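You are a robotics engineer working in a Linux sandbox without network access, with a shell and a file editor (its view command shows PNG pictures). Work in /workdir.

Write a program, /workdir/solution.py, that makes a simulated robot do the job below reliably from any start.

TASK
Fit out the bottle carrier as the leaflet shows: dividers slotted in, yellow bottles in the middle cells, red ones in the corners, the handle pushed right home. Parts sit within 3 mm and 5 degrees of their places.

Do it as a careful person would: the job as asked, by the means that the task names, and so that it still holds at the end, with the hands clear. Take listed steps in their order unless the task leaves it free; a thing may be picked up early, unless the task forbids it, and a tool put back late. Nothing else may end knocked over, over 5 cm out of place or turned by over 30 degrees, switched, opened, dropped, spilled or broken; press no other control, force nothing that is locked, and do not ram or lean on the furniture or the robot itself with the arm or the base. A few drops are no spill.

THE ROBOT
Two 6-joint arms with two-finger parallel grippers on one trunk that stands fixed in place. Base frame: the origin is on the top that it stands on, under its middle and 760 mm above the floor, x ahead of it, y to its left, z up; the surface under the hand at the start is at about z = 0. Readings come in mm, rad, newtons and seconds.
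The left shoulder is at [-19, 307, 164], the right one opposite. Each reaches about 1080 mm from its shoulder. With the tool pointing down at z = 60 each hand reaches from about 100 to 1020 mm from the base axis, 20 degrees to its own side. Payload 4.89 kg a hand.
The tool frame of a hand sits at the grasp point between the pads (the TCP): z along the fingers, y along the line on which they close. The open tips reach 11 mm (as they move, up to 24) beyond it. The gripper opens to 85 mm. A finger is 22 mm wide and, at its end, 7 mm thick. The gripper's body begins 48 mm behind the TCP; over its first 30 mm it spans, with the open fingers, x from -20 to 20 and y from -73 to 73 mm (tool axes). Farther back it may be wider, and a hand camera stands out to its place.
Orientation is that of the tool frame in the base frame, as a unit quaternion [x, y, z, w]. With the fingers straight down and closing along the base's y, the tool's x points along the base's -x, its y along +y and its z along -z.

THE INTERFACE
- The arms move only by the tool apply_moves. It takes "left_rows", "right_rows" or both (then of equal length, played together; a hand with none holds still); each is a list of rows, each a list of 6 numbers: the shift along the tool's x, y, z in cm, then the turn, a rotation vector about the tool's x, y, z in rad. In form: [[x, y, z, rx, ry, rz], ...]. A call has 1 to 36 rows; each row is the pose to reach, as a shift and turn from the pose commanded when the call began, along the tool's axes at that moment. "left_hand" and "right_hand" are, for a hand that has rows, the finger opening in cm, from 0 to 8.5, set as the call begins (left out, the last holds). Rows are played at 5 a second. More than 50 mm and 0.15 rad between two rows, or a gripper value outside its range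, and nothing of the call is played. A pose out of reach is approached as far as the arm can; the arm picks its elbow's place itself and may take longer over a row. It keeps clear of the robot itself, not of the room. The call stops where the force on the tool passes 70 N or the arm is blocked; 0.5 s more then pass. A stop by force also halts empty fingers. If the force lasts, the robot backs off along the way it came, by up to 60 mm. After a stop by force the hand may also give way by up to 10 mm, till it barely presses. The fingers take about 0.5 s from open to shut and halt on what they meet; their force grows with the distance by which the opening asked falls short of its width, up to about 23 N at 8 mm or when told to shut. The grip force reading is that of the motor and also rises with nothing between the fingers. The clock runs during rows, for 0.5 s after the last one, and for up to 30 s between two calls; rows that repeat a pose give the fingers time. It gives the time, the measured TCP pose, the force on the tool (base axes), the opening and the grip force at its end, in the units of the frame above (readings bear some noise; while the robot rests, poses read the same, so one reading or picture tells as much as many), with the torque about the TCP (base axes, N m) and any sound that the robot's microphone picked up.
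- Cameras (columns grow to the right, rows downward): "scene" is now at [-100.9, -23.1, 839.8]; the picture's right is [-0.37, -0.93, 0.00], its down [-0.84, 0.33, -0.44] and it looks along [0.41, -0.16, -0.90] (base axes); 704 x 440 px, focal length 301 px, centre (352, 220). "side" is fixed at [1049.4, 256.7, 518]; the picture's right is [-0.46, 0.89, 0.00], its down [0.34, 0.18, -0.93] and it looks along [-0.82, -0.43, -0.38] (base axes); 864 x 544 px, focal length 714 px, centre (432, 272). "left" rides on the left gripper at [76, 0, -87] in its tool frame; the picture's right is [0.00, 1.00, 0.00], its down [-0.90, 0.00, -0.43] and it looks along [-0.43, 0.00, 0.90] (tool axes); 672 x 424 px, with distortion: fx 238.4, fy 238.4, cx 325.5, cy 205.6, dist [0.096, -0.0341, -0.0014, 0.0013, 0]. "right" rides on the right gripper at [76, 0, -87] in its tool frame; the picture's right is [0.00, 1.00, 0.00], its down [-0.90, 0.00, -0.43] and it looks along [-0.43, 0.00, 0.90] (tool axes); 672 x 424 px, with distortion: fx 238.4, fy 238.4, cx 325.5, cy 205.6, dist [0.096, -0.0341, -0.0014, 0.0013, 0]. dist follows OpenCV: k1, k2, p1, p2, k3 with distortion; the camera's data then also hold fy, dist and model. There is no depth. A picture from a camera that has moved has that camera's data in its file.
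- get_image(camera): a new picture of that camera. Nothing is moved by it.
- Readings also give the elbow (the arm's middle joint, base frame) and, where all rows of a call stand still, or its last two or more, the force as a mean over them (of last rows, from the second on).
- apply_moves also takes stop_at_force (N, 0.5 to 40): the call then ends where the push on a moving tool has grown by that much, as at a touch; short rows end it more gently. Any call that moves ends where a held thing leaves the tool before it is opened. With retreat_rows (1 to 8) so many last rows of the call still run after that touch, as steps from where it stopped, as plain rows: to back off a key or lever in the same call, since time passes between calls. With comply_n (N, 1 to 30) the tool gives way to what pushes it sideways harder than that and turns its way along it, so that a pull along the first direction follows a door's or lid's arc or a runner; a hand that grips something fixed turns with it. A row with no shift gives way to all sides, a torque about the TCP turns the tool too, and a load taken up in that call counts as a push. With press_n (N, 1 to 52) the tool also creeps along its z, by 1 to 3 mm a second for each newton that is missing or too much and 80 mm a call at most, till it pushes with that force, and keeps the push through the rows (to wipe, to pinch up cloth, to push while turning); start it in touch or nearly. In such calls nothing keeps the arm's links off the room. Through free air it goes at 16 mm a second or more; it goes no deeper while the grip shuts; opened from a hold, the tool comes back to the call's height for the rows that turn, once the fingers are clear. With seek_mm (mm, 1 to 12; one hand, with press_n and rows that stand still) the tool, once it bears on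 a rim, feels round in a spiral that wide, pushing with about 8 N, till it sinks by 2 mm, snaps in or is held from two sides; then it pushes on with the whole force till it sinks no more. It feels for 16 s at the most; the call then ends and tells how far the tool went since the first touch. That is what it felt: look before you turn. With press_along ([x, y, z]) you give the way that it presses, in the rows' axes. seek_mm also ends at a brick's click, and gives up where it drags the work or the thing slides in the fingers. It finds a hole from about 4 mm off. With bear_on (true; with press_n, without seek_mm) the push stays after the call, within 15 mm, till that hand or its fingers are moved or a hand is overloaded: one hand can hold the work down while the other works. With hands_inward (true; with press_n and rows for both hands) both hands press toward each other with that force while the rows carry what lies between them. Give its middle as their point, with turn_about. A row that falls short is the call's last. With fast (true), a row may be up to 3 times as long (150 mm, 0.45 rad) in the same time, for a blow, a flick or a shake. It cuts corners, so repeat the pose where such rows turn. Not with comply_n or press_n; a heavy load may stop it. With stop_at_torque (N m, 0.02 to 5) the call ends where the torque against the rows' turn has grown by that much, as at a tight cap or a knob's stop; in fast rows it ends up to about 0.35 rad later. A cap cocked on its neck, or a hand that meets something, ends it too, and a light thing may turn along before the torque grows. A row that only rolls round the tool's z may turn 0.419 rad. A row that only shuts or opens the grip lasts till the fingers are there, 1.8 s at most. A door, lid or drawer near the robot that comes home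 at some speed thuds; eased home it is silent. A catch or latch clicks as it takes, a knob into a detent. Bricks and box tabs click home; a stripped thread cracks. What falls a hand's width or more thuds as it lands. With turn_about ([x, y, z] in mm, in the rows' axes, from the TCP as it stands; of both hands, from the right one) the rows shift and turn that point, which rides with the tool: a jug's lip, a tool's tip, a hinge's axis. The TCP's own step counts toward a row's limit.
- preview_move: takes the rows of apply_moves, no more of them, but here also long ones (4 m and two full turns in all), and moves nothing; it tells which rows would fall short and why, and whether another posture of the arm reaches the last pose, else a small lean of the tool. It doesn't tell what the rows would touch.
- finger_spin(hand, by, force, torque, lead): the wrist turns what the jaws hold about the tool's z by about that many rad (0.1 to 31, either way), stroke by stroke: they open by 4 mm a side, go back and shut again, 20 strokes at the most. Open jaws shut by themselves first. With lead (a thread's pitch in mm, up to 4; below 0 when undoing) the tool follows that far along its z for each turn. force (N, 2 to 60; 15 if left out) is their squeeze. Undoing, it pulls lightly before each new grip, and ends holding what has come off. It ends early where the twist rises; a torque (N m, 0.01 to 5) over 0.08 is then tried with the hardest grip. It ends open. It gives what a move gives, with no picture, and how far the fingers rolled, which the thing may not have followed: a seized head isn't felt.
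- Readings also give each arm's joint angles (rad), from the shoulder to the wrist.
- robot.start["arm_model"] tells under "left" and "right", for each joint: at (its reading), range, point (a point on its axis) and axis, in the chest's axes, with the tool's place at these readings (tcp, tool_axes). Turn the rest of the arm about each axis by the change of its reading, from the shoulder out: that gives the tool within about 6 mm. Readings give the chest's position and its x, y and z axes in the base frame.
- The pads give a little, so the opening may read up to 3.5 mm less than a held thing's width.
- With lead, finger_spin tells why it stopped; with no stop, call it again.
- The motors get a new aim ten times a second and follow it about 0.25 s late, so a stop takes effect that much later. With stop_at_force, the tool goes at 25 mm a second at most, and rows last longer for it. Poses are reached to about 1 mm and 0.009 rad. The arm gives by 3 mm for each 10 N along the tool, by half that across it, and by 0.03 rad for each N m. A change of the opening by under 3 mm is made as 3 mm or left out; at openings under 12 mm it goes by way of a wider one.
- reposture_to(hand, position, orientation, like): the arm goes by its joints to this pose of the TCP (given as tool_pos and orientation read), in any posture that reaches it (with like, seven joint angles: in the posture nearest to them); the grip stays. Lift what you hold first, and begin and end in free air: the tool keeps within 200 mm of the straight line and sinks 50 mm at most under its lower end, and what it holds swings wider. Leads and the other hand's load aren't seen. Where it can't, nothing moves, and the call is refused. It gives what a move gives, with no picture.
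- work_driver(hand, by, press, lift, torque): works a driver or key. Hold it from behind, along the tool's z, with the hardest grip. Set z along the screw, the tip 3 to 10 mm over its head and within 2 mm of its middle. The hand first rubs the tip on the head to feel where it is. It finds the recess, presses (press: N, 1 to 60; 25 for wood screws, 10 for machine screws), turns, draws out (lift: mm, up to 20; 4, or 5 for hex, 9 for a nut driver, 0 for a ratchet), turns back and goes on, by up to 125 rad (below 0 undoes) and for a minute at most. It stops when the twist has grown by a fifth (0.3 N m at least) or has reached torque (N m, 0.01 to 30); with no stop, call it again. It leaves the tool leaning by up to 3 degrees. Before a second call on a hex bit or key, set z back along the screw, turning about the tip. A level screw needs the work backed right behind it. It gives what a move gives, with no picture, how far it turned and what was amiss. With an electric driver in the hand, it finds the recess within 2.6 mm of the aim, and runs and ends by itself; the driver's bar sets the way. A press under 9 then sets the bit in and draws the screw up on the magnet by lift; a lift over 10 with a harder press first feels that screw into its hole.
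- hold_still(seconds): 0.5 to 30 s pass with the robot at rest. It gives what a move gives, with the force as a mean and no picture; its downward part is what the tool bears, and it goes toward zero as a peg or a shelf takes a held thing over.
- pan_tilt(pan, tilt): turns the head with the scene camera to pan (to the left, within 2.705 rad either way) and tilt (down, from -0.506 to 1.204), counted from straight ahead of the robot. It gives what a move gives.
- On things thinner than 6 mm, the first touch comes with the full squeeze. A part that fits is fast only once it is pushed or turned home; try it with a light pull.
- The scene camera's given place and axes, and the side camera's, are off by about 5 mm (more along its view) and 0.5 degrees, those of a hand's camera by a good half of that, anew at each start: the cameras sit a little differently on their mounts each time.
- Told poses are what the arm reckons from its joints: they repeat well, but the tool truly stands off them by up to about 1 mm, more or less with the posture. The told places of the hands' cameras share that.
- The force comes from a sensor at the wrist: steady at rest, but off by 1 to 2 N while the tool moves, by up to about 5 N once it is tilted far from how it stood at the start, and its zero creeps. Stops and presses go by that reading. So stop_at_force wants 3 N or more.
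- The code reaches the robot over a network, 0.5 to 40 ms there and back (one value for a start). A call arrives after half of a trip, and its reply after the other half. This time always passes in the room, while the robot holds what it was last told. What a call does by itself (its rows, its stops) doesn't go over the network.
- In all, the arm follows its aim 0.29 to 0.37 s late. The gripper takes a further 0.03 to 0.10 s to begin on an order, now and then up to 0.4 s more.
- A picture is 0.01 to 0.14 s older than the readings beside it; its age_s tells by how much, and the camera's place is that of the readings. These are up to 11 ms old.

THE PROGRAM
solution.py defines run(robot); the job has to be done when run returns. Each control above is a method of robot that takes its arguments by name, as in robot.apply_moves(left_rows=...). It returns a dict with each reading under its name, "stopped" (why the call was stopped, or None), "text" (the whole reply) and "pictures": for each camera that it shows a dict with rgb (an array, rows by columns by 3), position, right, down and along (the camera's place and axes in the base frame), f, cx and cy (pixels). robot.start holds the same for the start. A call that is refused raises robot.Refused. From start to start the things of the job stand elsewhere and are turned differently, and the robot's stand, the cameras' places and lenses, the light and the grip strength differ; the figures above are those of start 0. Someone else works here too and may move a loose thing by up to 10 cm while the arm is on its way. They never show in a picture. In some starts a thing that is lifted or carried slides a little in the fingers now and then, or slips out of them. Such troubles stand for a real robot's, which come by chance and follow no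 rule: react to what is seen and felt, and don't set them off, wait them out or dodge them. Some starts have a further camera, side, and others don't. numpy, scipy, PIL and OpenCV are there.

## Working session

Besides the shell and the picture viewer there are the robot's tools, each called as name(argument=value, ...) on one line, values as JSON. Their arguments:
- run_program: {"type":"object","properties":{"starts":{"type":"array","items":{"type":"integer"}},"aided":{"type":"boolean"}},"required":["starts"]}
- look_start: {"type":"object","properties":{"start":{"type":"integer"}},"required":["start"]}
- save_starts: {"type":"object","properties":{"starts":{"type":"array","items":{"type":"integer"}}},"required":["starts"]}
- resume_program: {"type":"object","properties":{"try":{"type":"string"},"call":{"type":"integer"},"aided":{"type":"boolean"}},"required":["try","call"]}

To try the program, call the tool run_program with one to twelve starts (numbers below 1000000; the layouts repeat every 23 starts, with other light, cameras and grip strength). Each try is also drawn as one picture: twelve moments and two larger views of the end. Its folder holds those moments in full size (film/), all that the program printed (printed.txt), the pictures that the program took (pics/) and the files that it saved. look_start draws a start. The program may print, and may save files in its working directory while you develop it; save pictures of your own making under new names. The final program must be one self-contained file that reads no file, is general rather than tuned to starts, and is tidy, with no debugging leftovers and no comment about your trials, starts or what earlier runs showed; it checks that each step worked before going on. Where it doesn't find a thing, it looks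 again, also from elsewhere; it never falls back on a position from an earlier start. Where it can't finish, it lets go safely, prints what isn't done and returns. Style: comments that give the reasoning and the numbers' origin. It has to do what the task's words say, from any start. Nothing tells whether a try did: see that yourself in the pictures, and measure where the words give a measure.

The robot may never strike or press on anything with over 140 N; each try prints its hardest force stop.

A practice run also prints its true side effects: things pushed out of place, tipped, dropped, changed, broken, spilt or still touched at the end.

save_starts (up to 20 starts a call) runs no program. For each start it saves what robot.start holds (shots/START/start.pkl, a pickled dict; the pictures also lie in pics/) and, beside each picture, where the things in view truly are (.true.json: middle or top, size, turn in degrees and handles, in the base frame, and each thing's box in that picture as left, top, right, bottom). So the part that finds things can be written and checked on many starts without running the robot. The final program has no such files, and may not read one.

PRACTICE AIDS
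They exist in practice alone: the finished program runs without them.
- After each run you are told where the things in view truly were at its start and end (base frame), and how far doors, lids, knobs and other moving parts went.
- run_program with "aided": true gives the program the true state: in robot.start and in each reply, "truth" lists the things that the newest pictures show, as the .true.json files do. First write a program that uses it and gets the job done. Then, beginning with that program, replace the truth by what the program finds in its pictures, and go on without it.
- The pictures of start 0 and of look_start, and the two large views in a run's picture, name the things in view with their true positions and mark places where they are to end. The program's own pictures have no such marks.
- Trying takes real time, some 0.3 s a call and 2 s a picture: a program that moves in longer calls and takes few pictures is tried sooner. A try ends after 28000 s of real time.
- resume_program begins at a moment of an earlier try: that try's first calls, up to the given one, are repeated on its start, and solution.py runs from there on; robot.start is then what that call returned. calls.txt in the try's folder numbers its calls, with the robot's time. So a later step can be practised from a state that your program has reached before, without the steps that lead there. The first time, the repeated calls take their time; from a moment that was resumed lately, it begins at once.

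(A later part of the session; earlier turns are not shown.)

View /workdir/dev/m.png

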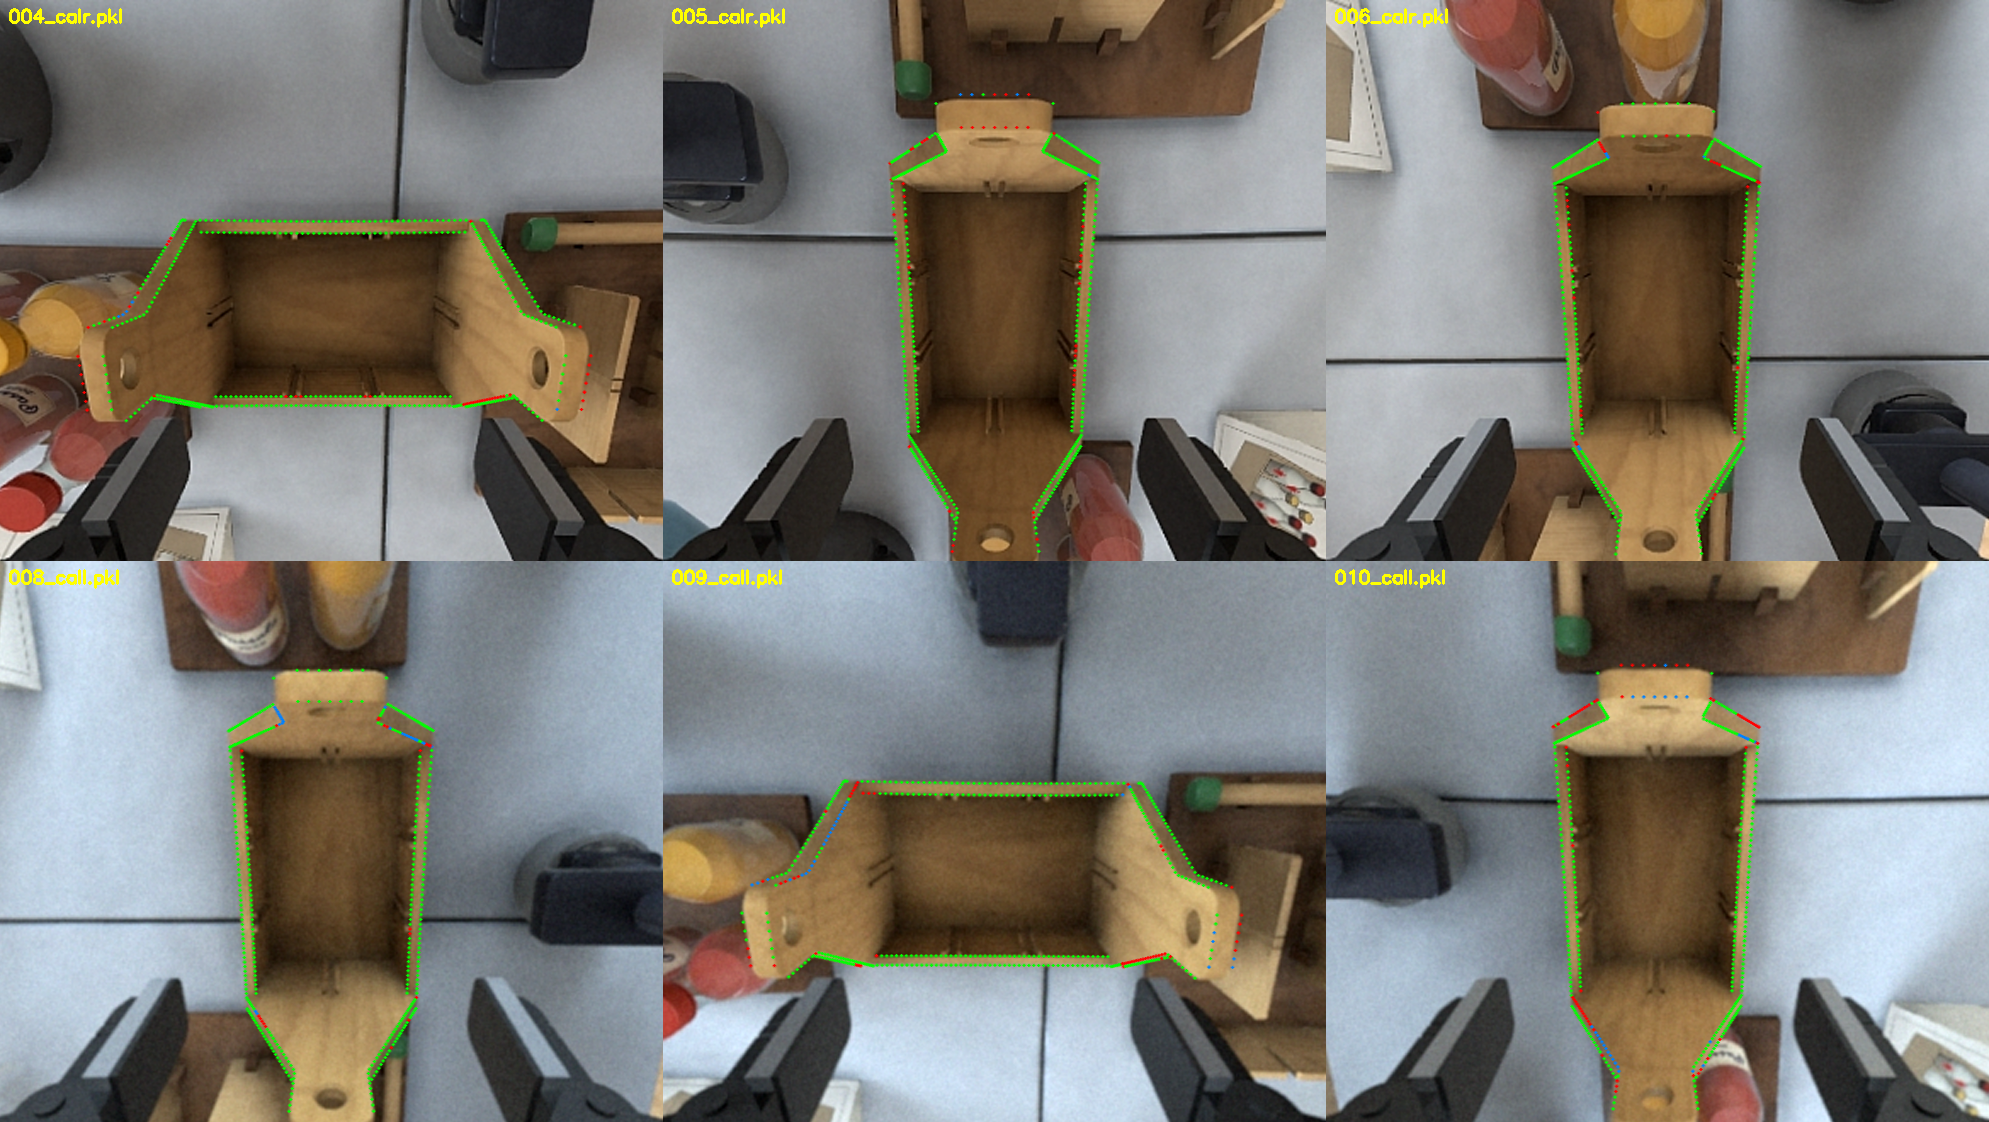

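```bash
cd /workdir; ls; ls src dev runs | head -100; wc -l src/* dev/*.py
```

```text
dev
pics
runs
shots
solution.py
src
start0
dev:
base0.py
dbg.py
exp1.py
exp2.py
exp3.py
fake.py
fakerun.py
geo.py
lib.py
m.png
m2.png
reach.py
show.py
survey.py
t_cal.py
truth.py

runs:
002_start1
004_start9
005_start9
006_start12
007_start12
008_start12
009_start12
010_start12
011_start12
012_start12
013_start0
013_start2
013_start7
013_start8
014_start0
014_start2
014_start7
014_start8

src:
a_geometry.py
b_parts.py
c_arm.py
d_motion.py
e_vision.py
  116 src/a_geometry.py
   49 src/b_parts.py
  152 src/c_arm.py
  171 src/d_motion.py
  231 src/e_vision.py
   46 dev/base0.py
   18 dev/dbg.py
  132 dev/exp1.py
   80 dev/exp2.py
   54 dev/exp3.py
   24 dev/fake.py
   14 dev/fakerun.py
   30 dev/geo.py
   43 dev/lib.py
   33 dev/reach.py
   16 dev/show.py
  163 dev/survey.py
   13 dev/t_cal.py
   13 dev/truth.py
 1398 total
```

```bash
cd /workdir; cat src/a_geometry.py src/b_parts.py
```

```text
from functools import lru_cache
from itertools import combinations_with_replacement

import cv2
import numpy as np
from scipy.spatial import ConvexHull
from scipy.spatial.distance import cdist
from scipy.spatial.transform import Rotation

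# ------------------------------------------------------------------ poses
# A pose is a 4 x 4 matrix in mm; angles are in degrees unless they are rotation vectors.

X, Y, Z = np.eye(3)


def unit(v):
    v = np.asarray(v, float)
    return v / np.maximum(np.linalg.norm(v, axis=-1, keepdims=True), 1e-12)


def cross(a, b):
    return np.array([a[1] * b[2] - a[2] * b[1], a[2] * b[0] - a[0] * b[2], a[0] * b[1] - a[1] * b[0]])


def pose(position=(0, 0, 0), axes=np.eye(3)):
    T = np.eye(4)
    T[:3, :3], T[:3, 3] = axes, position
    return T


def shift(x=0.0, y=0.0, z=0.0):
    return pose((x, y, z))


def rotation(vector):
    return cv2.Rodrigues(np.array(vector, float))[0]


def rotation_vector(R):
    return Rotation.from_matrix(R[:3, :3]).as_rotvec()


def turn(axis, degrees):
    return pose(axes=rotation(unit(axis) * np.radians(degrees)))


def inverse(T):
    return pose(-T[:3, :3].T @ T[:3, 3], T[:3, :3].T)


def place(T, points):
    return np.asarray(points, float) @ T[:3, :3].T + T[:3, 3]


def heading(v):
    return np.degrees(np.arctan2(v[1], v[0]))


def angle_between(a, b):
    return np.degrees(np.arccos(np.clip(unit(a) @ unit(b), -1, 1)))


def gap(A, B):
    """How far apart two poses are: (mm, degrees)."""
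    return np.linalg.norm(A[:3, 3] - B[:3, 3]), np.degrees(np.linalg.norm(rotation_vector(A[:3, :3].T @ B[:3, :3])))


def hand_down(position, yaw=0.0, lean=0.0, roll=0.0):
    """Fingers down. At yaw 0 they close along y and the camera is on the -x side; lean > 0 lifts the camera."""
    return pose(position) @ turn(Z, yaw) @ turn(Y, 180 + lean) @ turn(X, roll)


# ------------------------------------------------------------------ shapes


class Solid:
    """A convex body, as its face planes (n . p + d <= 0 inside) and its corners."""

    def __init__(self, corners):
        hull = ConvexHull(corners)
        self.corners = np.asarray(corners, float)[hull.vertices]
        self.planes = np.unique(hull.equations.round(6) + 0.0, axis=0)
        # Planes that only touch its edges and corners make distances nearly exact there, too.
        normals = self.planes[:, :3]
        if len(normals) <= 10:
            sums = np.array([sum(some) for count in (2, 3) for some in combinations_with_replacement(normals, count)])
            normals = np.unique(unit(sums[np.linalg.norm(sums, axis=1) > 0.1]).round(6) + 0.0, axis=0)
        self.bounds = np.c_[normals, -(normals @ self.corners.T).max(1)]
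        self.middle = (self.corners.min(0) + self.corners.max(0)) / 2
        self.radius = np.linalg.norm(self.corners - self.middle, axis=1).max()

    def distance(self, points):
        """Never more than the true distance; below zero inside."""
        return (points @ self.bounds[:, :3].T + self.bounds[:, 3]).max(-1)

    def hides(self, eye, points, skin):
        """Which points lie behind this body, grown by skin, as seen from the eye."""
        rays = points - eye
        start = self.planes[:, :3] @ eye + self.planes[:, 3] - skin
        rate = rays @ self.planes[:, :3].T
        rate[np.abs(rate) < 1e-9] = 1e-9
        crossing = -start / rate
        enter = np.where(rate < 0, crossing, 0).max(1)
        leave = np.where(rate > 0, crossing, 1).min(1)
        return np.maximum(enter, 0) < np.minimum(leave, 1)


def box(xs, ys, zs):
    return Solid([(x, y, z) for x in xs for y in ys for z in zs])


def lathe(profile, sides=12):
    """A convex body of revolution about z from (radius, z) pairs; its flats touch the true surface."""
    a = np.arange(sides) * 2 * np.pi / sides
    return Solid([(r / np.cos(np.pi / sides) * c, r / np.cos(np.pi / sides) * s, z)
                  for r, z in profile for c, s in zip(np.cos(a), np.sin(a))])
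# ------------------------------------------------------------------ the parts
# All sizes were measured on the parts themselves. Each part's origin is the middle of its foot, its x runs
# along its length. The handle's origin is its tip, and its z runs towards the knob.

FLOOR = 8.0             # top of the carrier's bottom
WALL_TOP = 80.0
END_INNER, END_OUTER, END_TOP = 96.0, 106.0, 220.0
HALF_INNER, HALF_OUTER = 63.0, 71.0
END_SHAPE = [(71, 0), (71, 82), (22, 178), (22, 212), (14, 220)]    # an end board's half width over its height
HOLE_HEIGHT, HOLE_RADIUS = 200.0, 9.0
CELL = 66.0             # 60 mm cell + 6 mm divider
SHEET = 6.0
SLOT_WIDTH, SLOT_DEPTH = 7.0, 38.0
LONG_SIZE, SHORT_SIZE = (191.0, 75.0), (125.0, 92.0)
BOTTLE_RADIUS, BOTTLE_HEIGHT, CAP_RADIUS, CAP_FOOT = 28.0, 165.0, 16.0, 150.0
ROD_RADIUS, ROD_LENGTH, KNOB_RADIUS, HANDLE_LENGTH = 8.0, 223.0, 13.0, 242.0
BOARD_TOP = 14.0


def carrier_solids():
    solids = [box((-END_INNER, END_INNER), (-HALF_INNER, HALF_INNER), (0, FLOOR))]
    for s in (-1, 1):
        xs = (s * END_INNER, s * END_OUTER)
        solids.append(box((-END_INNER, END_INNER), (s * HALF_INNER, s * HALF_OUTER), (0, WALL_TOP)))
        solids.append(Solid([(x, t * y, z) for x in xs for t in (-1, 1) for y, z in END_SHAPE[:3]]))
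        solids.append(Solid([(x, t * y, z) for x in xs for t in (-1, 1) for y, z in END_SHAPE[2:]]))
    return solids


def sheet_solids(size):
    return [box((-size[0] / 2, size[0] / 2), (-SHEET / 2, SHEET / 2), (0, size[1]))]


SOLIDS = {
    "carrier": carrier_solids(),
    "long": sheet_solids(LONG_SIZE),
    "short": sheet_solids(SHORT_SIZE),
    "bottle": [lathe([(28, 0), (28, 90), (24, 108), (14, 136)]), lathe([(16, 136), (16, BOTTLE_HEIGHT)])],
    "handle": [lathe([(ROD_RADIUS, 0), (ROD_RADIUS, ROD_LENGTH)]), lathe([(KNOB_RADIUS, ROD_LENGTH), (KNOB_RADIUS, HANDLE_LENGTH)])],
    "mast": [box((-130, 80), (-60, 60), (0, 115)),
             Solid([(x + dx, dy, z) for x, z in ((0, 100), (-110, 900)) for dx in (-25, 25) for dy in (-25, 25)])],
}


class Thing:
    """Something that has been located."""

    def __init__(self, kind, where, colour=None):
        self.kind, self.pose, self.colour = kind, where, colour
```

```bash
cd /workdir; cat src/c_arm.py src/d_motion.py
```

```text
# ------------------------------------------------------------------ the arms

HANDS = ("left", "right")
SIDE = {"left": 1, "right": -1}
OTHER = {"left": "right", "right": "left"}


def beads(a, b, radius, spacing):
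    """Balls (x, y, z, radius) in a row from a to b."""
    n = max(2, int(np.ceil(np.linalg.norm(np.subtract(b, a)) / spacing)) + 1)
    return np.c_[np.linspace(a, b, n), np.full(n, radius)]


def place_balls(T, balls):
    return np.c_[place(T, balls[:, :3]), balls[:, 3]]


def tip_reach(opening):
    """How far the finger tips reach beyond the TCP: 24 mm shut, 11 mm open."""
    return 24 - 13 * (opening / 85) ** 2.5


def finger_balls(opening):
    """The two finger tips: 22 mm wide, 7 mm thick at the end and 14 mm thick from 6 mm further up."""
    tip, w = tip_reach(opening), opening / 2
    rows = [beads((x, s * (w + 3.5), tip - 3), (x, s * (w + 3.5), tip - 35), 3.5, 6) for s in (-1, 1) for x in (-7.5, 0, 7.5)]
    rows += [beads((0, s * (w + 8), tip - 12), (0, s * (w + 8), tip - 40), 7, 7) for s in (-1, 1)]
    return np.vstack(rows)


def hand_balls(opening):
    """The gripper behind its finger tips, with the camera on +x and the plug housing on -x."""
    tip, w = tip_reach(opening), opening / 2
    knuckle = np.array([0, 57 + 9 * (opening / 85) ** 0.7, -66 - 22 * opening / 85])
    rows = []
    for s in (-1, 1):
        mirror = np.array([1, s, 1])
        for x in (-7, 7):
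            rows.append(beads(mirror * (x, w + 8, tip - 46), mirror * (x, w + 24, tip - 51), 8, 8))
            rows.append(beads(mirror * (1.5 * x, w + 9, tip - 52), mirror * (1.5 * x, 14, -76), 10, 10))
        rows.append(beads(mirror * (0, w + 26, tip - 52), mirror * knuckle, 9, 8))
        rows.append(beads(mirror * knuckle, mirror * (0, 30, -90), 10, 10))
        rows.append(beads(mirror * (0, 8, -68), mirror * (0, 26, -92), 19, 12))
        rows.append(beads((-46, 6 * s, -95), (-46, 6 * s, -115), 14, 10))
        rows.append(beads((76, 5 * s, -100), (87, 5 * s, -104), 17, 10))
        rows.append(beads((20, 20 * s, -118), (-20, 20 * s, -118), 15, 13))
    rows += [beads((35, 0, -124), (72, 0, -108), 9, 10), beads((0, 0, -135), (0, 0, -200), 39, 16)]
    return np.vstack(rows)


@lru_cache(maxsize=None)
def gripper_balls(opening):
    return np.vstack([finger_balls(opening), hand_balls(opening)])


def sheet_balls(size):
    return np.vstack([beads((3 - size[0] / 2, 0, z), (size[0] / 2 - 3, 0, z), 3, 9) for z in np.linspace(3, size[1] - 3, 4)])


PART_BALLS = {
    "long": sheet_balls(LONG_SIZE),
    "short": sheet_balls(SHORT_SIZE),
    "bottle": np.vstack([beads((0, 0, 28), (0, 0, 88), 28, 12), beads((0, 0, 120), (0, 0, 150), 16, 10),
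                         [(21 * np.cos(a), 21 * np.sin(a), 7, 7) for a in np.arange(12) * np.pi / 6]]),
    "handle": np.vstack([beads((0, 0, 8), (0, 0, ROD_LENGTH), ROD_RADIUS, 10), [(0, 0, 231, KNOB_RADIUS)]]),
}


class Arm:
    """Kinematics of one arm in its usual posture (elbow up, wrist ahead), sized from robot.start["arm_model"]."""

    def __init__(self, hand, model, chest):
        self.side = SIDE[hand]
        points, axes = np.array(model["point"]), np.array(model["axis"])
        self.base = points[0] + chest
        self.range = np.delete(np.array(model["range"]), 2, axis=0)
        across = unit(axes[1])
        self.upper = np.linalg.norm(np.cross(points[3] - points[1], across))
        self.fore = np.linalg.norm(np.cross(points[4] - points[3], across))
        self.shoulder_out, self.fore_out, self.wrist_out = (abs((points[k] - points[0]) @ across) for k in (1, 4, 5))
        self.wrist = abs((points[6] - points[5]) @ axes[5])
        self.hand = abs((np.array(model["tcp"]) - points[5]) @ axes[6])

    def frame(self, pan):
        """The arm's forward direction and the direction in which its shoulder stands out."""
        h = -self.side * pan
        return np.array([np.cos(h), np.sin(h), 0]), self.side * np.array([np.sin(h), -np.cos(h), 0])

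    def joints(self, T):
        """The six joint angles for this tool pose, or None where it is out of reach or near a joint's end."""
        along = T[:3, 2]
        centre = T[:3, 3] - self.hand * along - self.base
        reach = np.hypot(*centre[:2])
        if reach < self.wrist_out + 25:
            return None
        pan = -self.side * np.arctan2(centre[1], centre[0]) - np.arcsin(self.wrist_out / reach)
        ahead, out = self.frame(pan)
        if abs(along @ out) > 0.93:         # within 20 degrees of the wrist's singular posture
            return None
        link = unit(-self.side * cross(along, out))
        forward, up = (centre - self.wrist * link) @ ahead, centre[2] - self.wrist * link[2]
        cosine = (forward ** 2 + up ** 2 - self.upper ** 2 - self.fore ** 2) / (2 * self.upper * self.fore)
        if abs(cosine) > 0.95:              # within 18 degrees of a straight or folded elbow
            return None
        elbow = np.arccos(cosine)
        lift = np.arctan2(forward, up) - np.arctan2(self.fore * np.sin(elbow), self.upper + self.fore * cosine)
        pitch = lift + elbow - np.arctan2(link @ ahead, link[2]) + np.pi / 2
        roll = -self.side * np.arctan2(T[:3, 1] @ link, -T[:3, 0] @ link)
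        q = np.array([pan, lift, elbow, pitch, np.arccos(along @ out), roll])
        return q if np.all((q > self.range[:, 0] + 0.08) & (q < self.range[:, 1] - 0.08)) else None

    def skeleton(self, q):
        """The direction in which the shoulder stands out, the elbow, the forearm's end and the wrist link's direction."""
        ahead, out = self.frame(q[0])
        elbow = self.base + self.upper * (np.sin(q[1]) * ahead + np.cos(q[1]) * Z)
        end = elbow + self.fore * (np.sin(q[1] + q[2]) * ahead + np.cos(q[1] + q[2]) * Z)
        slope = q[1] + q[2] - q[3] + np.pi / 2
        return out, elbow, end, np.sin(slope) * ahead + np.cos(slope) * Z

    def tool(self, q):
        out, _, end, link = self.skeleton(q)
        along = np.cos(q[4]) * out - self.side * np.sin(q[4]) * cross(out, link)
        y = -self.side * np.sin(q[5]) * link - np.cos(q[5]) * cross(along, link)
        return pose(end + self.wrist_out * out + self.wrist * link + self.hand * along, np.array([cross(y, along), y, along]).T)

    def links(self, q):
        """Balls that cover the arm (radii of a UR5e's housings): foot to elbow, and forearm to wrist."""
        out, elbow, end, link = self.skeleton(q)
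        wrist = end + self.wrist_out * out
        inner = [beads(self.base * (1, 1, 0) + 60 * Z, self.base + 15 * Z, 64, 40),
                 beads(self.base, self.base + (self.shoulder_out + 20) * out, 62, 25),
                 beads(self.base + self.shoulder_out * out, elbow + self.shoulder_out * out, 52, 40),
                 beads(elbow + 15 * out, elbow + (self.shoulder_out + 10) * out, 60, 40)]
        outer = [beads(elbow + self.fore_out * out, end + self.fore_out * out, 42, 35),
                 beads(end - 15 * out, wrist, 43, 30), beads(wrist - 15 * link, wrist + self.wrist * link, 43, 30)]
        return np.vstack(inner), np.vstack(outer)


def clearance(balls, things, beyond=60.0):
    """The least distance from the balls to the things; beyond where all are farther."""
    least = beyond
    for thing in things:
        local = (balls[:, :3] - thing.pose[:3, 3]) @ thing.pose[:3, :3]
        for solid in SOLIDS[thing.kind]:
            near = np.linalg.norm(local - solid.middle, axis=1) - balls[:, 3] - solid.radius < least
            if near.any():
                least = min(least, (solid.distance(local[near]) - balls[near, 3]).min())
    return least


def ball_gap(a, b):
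    return (cdist(a[:, :3], b[:, :3]) - a[:, None, 3] - b[None, :, 3]).min()
# ------------------------------------------------------------------ moving

# A parked hand is high up and points ahead, which keeps its whole arm out of the other one's way.
PARK = {hand: hand_down((400, 286 * SIDE[hand], 730), 0, -60) for hand in HANDS}
ARM_GAP = 55.0          # the controller halts when the model's balls of the two arms are 36 mm apart
SELF_GAP = 25.0


class Stuck(Exception):
    """The job cannot go on from here."""


def raised(T, z):
    return pose((T[0, 3], T[1, 3], z), T[:3, :3])


def between(A, B, share):
    turned = rotation(share * rotation_vector(A[:3, :3].T @ B[:3, :3]))
    return pose(A[:3, 3] + share * (B[:3, 3] - A[:3, 3]), A[:3, :3] @ turned)


def glide(arm, A, B, step=45.0, twist=7.5):
    """Poses from A to B, at most step mm and twist degrees apart, that start and end gently. None if out of reach.

    A short way is straight. A long one is even in the joints, which keeps it within their ranges and bends it round
    the arm's own foot."""
    qa, qb = arm.joints(A), arm.joints(B)
    if qa is None or qb is None:
        return None
    straight = gap(A, B)[1] < 35 and np.linalg.norm((B - A)[:2, 3]) < 180 and abs(qb[5] - qa[5]) < 2

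    def at(share):
        return between(A, B, share) if straight else arm.tool(qa + share * (qb - qa))

    shares = np.linspace(0, 1, 2 if straight else 25)
    coarse = [at(share) for share in shares]
    effort = np.cumsum([0] + [np.max(np.divide(gap(P, Q), (step, twist))) + 1e-6 for P, Q in zip(coarse, coarse[1:])])
    count = int(np.ceil(effort[-1])) + 2
    speed = np.minimum(3, np.minimum(np.arange(count) + 1, count - np.arange(count)))
    return [at(share) for share in np.interp(np.cumsum(speed) / speed.sum() * effort[-1], effort, shares)]


class Body:
    """The two arms. Long moves are checked against the things that are known before they are played."""

    def __init__(self, robot):
        self.robot, self.now = robot, robot.start
        self.arms = {hand: Arm(hand, self.now["arm_model"][hand], np.array(self.now["chest position"])) for hand in HANDS}
        self.aim = {hand: self.tool(hand) for hand in HANDS}    # the commanded pose, from which rows count
        self.things = []                                        # all that has been located
        self.load = {hand: None for hand in HANDS}              # (thing, the tool's pose in the thing's frame)

    def tool(self, hand):
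        return pose(self.now[hand + "_tool_pos"], Rotation.from_quat(self.now[hand + "_orientation"]).as_matrix())

    def width(self, hand):
        return self.now[hand + "_width"]

    def joints(self, hand):
        return np.delete(self.now[hand + "_joint angles"], 2)   # the third entry is a dummy

    def balls(self, hand):
        """The whole arm as it stands."""
        return np.vstack([*self.arms[hand].links(self.joints(hand)), place_balls(self.tool(hand), gripper_balls(self.width(hand)))])

    def room(self, hand, poses, opening, load=None, but=(), floor=-np.inf, other=None):
        """The least clearance of the arm, its hand and its load over these tool poses; gives up below floor."""
        things = [thing for thing in self.things if thing not in but and not (load and thing is load[0])]
        other = self.balls(OTHER[hand]) if other is None else other
        own = gripper_balls(opening)
        if load:
            own = np.vstack([own, place_balls(inverse(load[1]), PART_BALLS[load[0].kind])])
        least = 40.0
        for T in poses:
            q = self.arms[hand].joints(T)
            if q is None:
                return -np.inf
            inner, outer = self.arms[hand].links(q)
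            front = np.vstack([outer, place_balls(T, own)])
            least = min(clearance(np.vstack([inner, front]), things, least), (front[:, 2] - front[:, 3]).min() + 2,
                        ball_gap(inner, front[len(outer):]) - SELF_GAP, ball_gap(other, np.vstack([inner, front])) - ARM_GAP)
            if least < floor:
                break
        return least

    def play(self, hand, poses, opening=None, touch=None):
        """One call. Returns None if the hand got there, else "touched", "lost" or "short"."""
        back = inverse(self.aim[hand])
        call = {hand + "_rows": [[*map(float, (back @ T)[:3, 3] / 10), *map(float, rotation_vector(back @ T))] for T in poses]}
        if opening is not None:
            call[hand + "_hand"] = float(opening) / 10
        if touch:
            call["stop_at_force"] = touch
        self.now = self.robot.apply_moves(**call)
        stopped, off = self.now["stopped"], gap(self.tool(hand), poses[-1])
        if stopped or off[0] > 8 or off[1] > 3:
            self.aim[hand] = self.tool(hand)
            return "short" if not stopped else "touched" if "force" in stopped else "lost"
        # Rows count from the controller's own aim, which is not told; leaning on the reading keeps ours from drifting.
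        self.aim[hand] = between(poses[-1], self.tool(hand), 0.3)
        return None

    def follow(self, hand, legs, opening=None, touch=None):
        """Play lists of poses, as many to a call as fit. The last row is repeated, as the arm lags by a third of a second."""
        calls = [[]]
        for leg in legs:
            for piece in np.array_split(np.array(leg), len(leg) // 36 + 1):
                if len(calls[-1]) + len(piece) > 35:
                    calls.append([])
                calls[-1] += list(piece)
        for poses in calls:
            trouble = self.play(hand, poses + poses[-1:], opening, touch)
            if trouble:
                return trouble
        return None

    def legs(self, hand, start, goals, step=45.0, twist=7.5):
        legs = [glide(self.arms[hand], A, B, step, twist) for A, B in zip([start, *goals], goals)]
        return None if any(leg is None for leg in legs) else legs

    def go(self, hand, *goals, step=45.0, twist=7.5, opening=None, touch=None):
        """Straight from pose to pose, unchecked: for short moves whose room was checked when they were chosen."""
        legs = self.legs(hand, self.aim[hand], goals, step, twist)
        return "short" if legs is None else self.follow(hand, legs, opening, touch)

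    def grip(self, hand, opening):
        return self.play(hand, [self.aim[hand]] * 3, opening)

    def route(self, hand, goal, opening):
        """Legs of the first way to the goal that keeps 20 mm clear (or as much as its ends do), else of the clearest."""
        start, load = self.aim[hand], self.load[hand]
        wanted = min(20.0, self.room(hand, [start, goal], opening, load) - 1)
        ways = [[goal]]
        for z in (max(start[2, 3], goal[2, 3]), 300, 350, 410, 480, 560):
            up, over = raised(start, max(z, start[2, 3])), raised(goal, max(z, goal[2, 3]))
            ways.append([up, over, goal])
            # Near its own foot an arm has little room, so a way may bend outwards.
            ways.append([up, hand_down((420, (start[1, 3] + goal[1, 3]) / 2, max(up[2, 3], over[2, 3]))), over, goal])
        best, most = None, min(5.0, wanted - 2)
        for way in ways:
            way = [B for A, B in zip([start, *way], way) if max(gap(A, B)) > 0.01] or [goal]
            legs = self.legs(hand, start, way)
            room = -np.inf if legs is None else self.room(hand, sum(legs, []), opening, load, floor=most)
            if room > most:
                best, most = legs, room
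                if room >= wanted:
                    break
        return best

    def travel(self, hand, goal, opening=None):
        """Go to the goal round everything that is known, after sending the other arm away. Returns as play does."""
        if goal is not PARK[hand]:
            self.park(OTHER[hand])
        legs = self.route(hand, goal, max(self.width(hand), opening or 0))
        return "short" if legs is None else self.follow(hand, legs, opening)

    def park(self, hand):
        if gap(self.tool(hand), PARK[hand])[0] < 20:
            return
        usual = self.arms[hand].joints(self.tool(hand))
        if usual is None or np.abs(usual - self.joints(hand)).max() > 0.2:
            self.reposture(hand, PARK[hand])
        elif self.travel(hand, PARK[hand]) and not self.load[hand]:
            raise Stuck(f"the {hand} arm could not get out of the way")

    def reposture(self, hand, goal):
        """From an unusual posture, by the joints, into the usual one."""
        self.now = self.robot.reposture_to(hand=hand, position=goal[:3, 3].tolist(),
                                           orientation=Rotation.from_matrix(goal[:3, :3]).as_quat().tolist(),
                                           like=np.insert(self.arms[hand].joints(goal), 2, 0).tolist())
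        self.aim[hand] = self.tool(hand)
```

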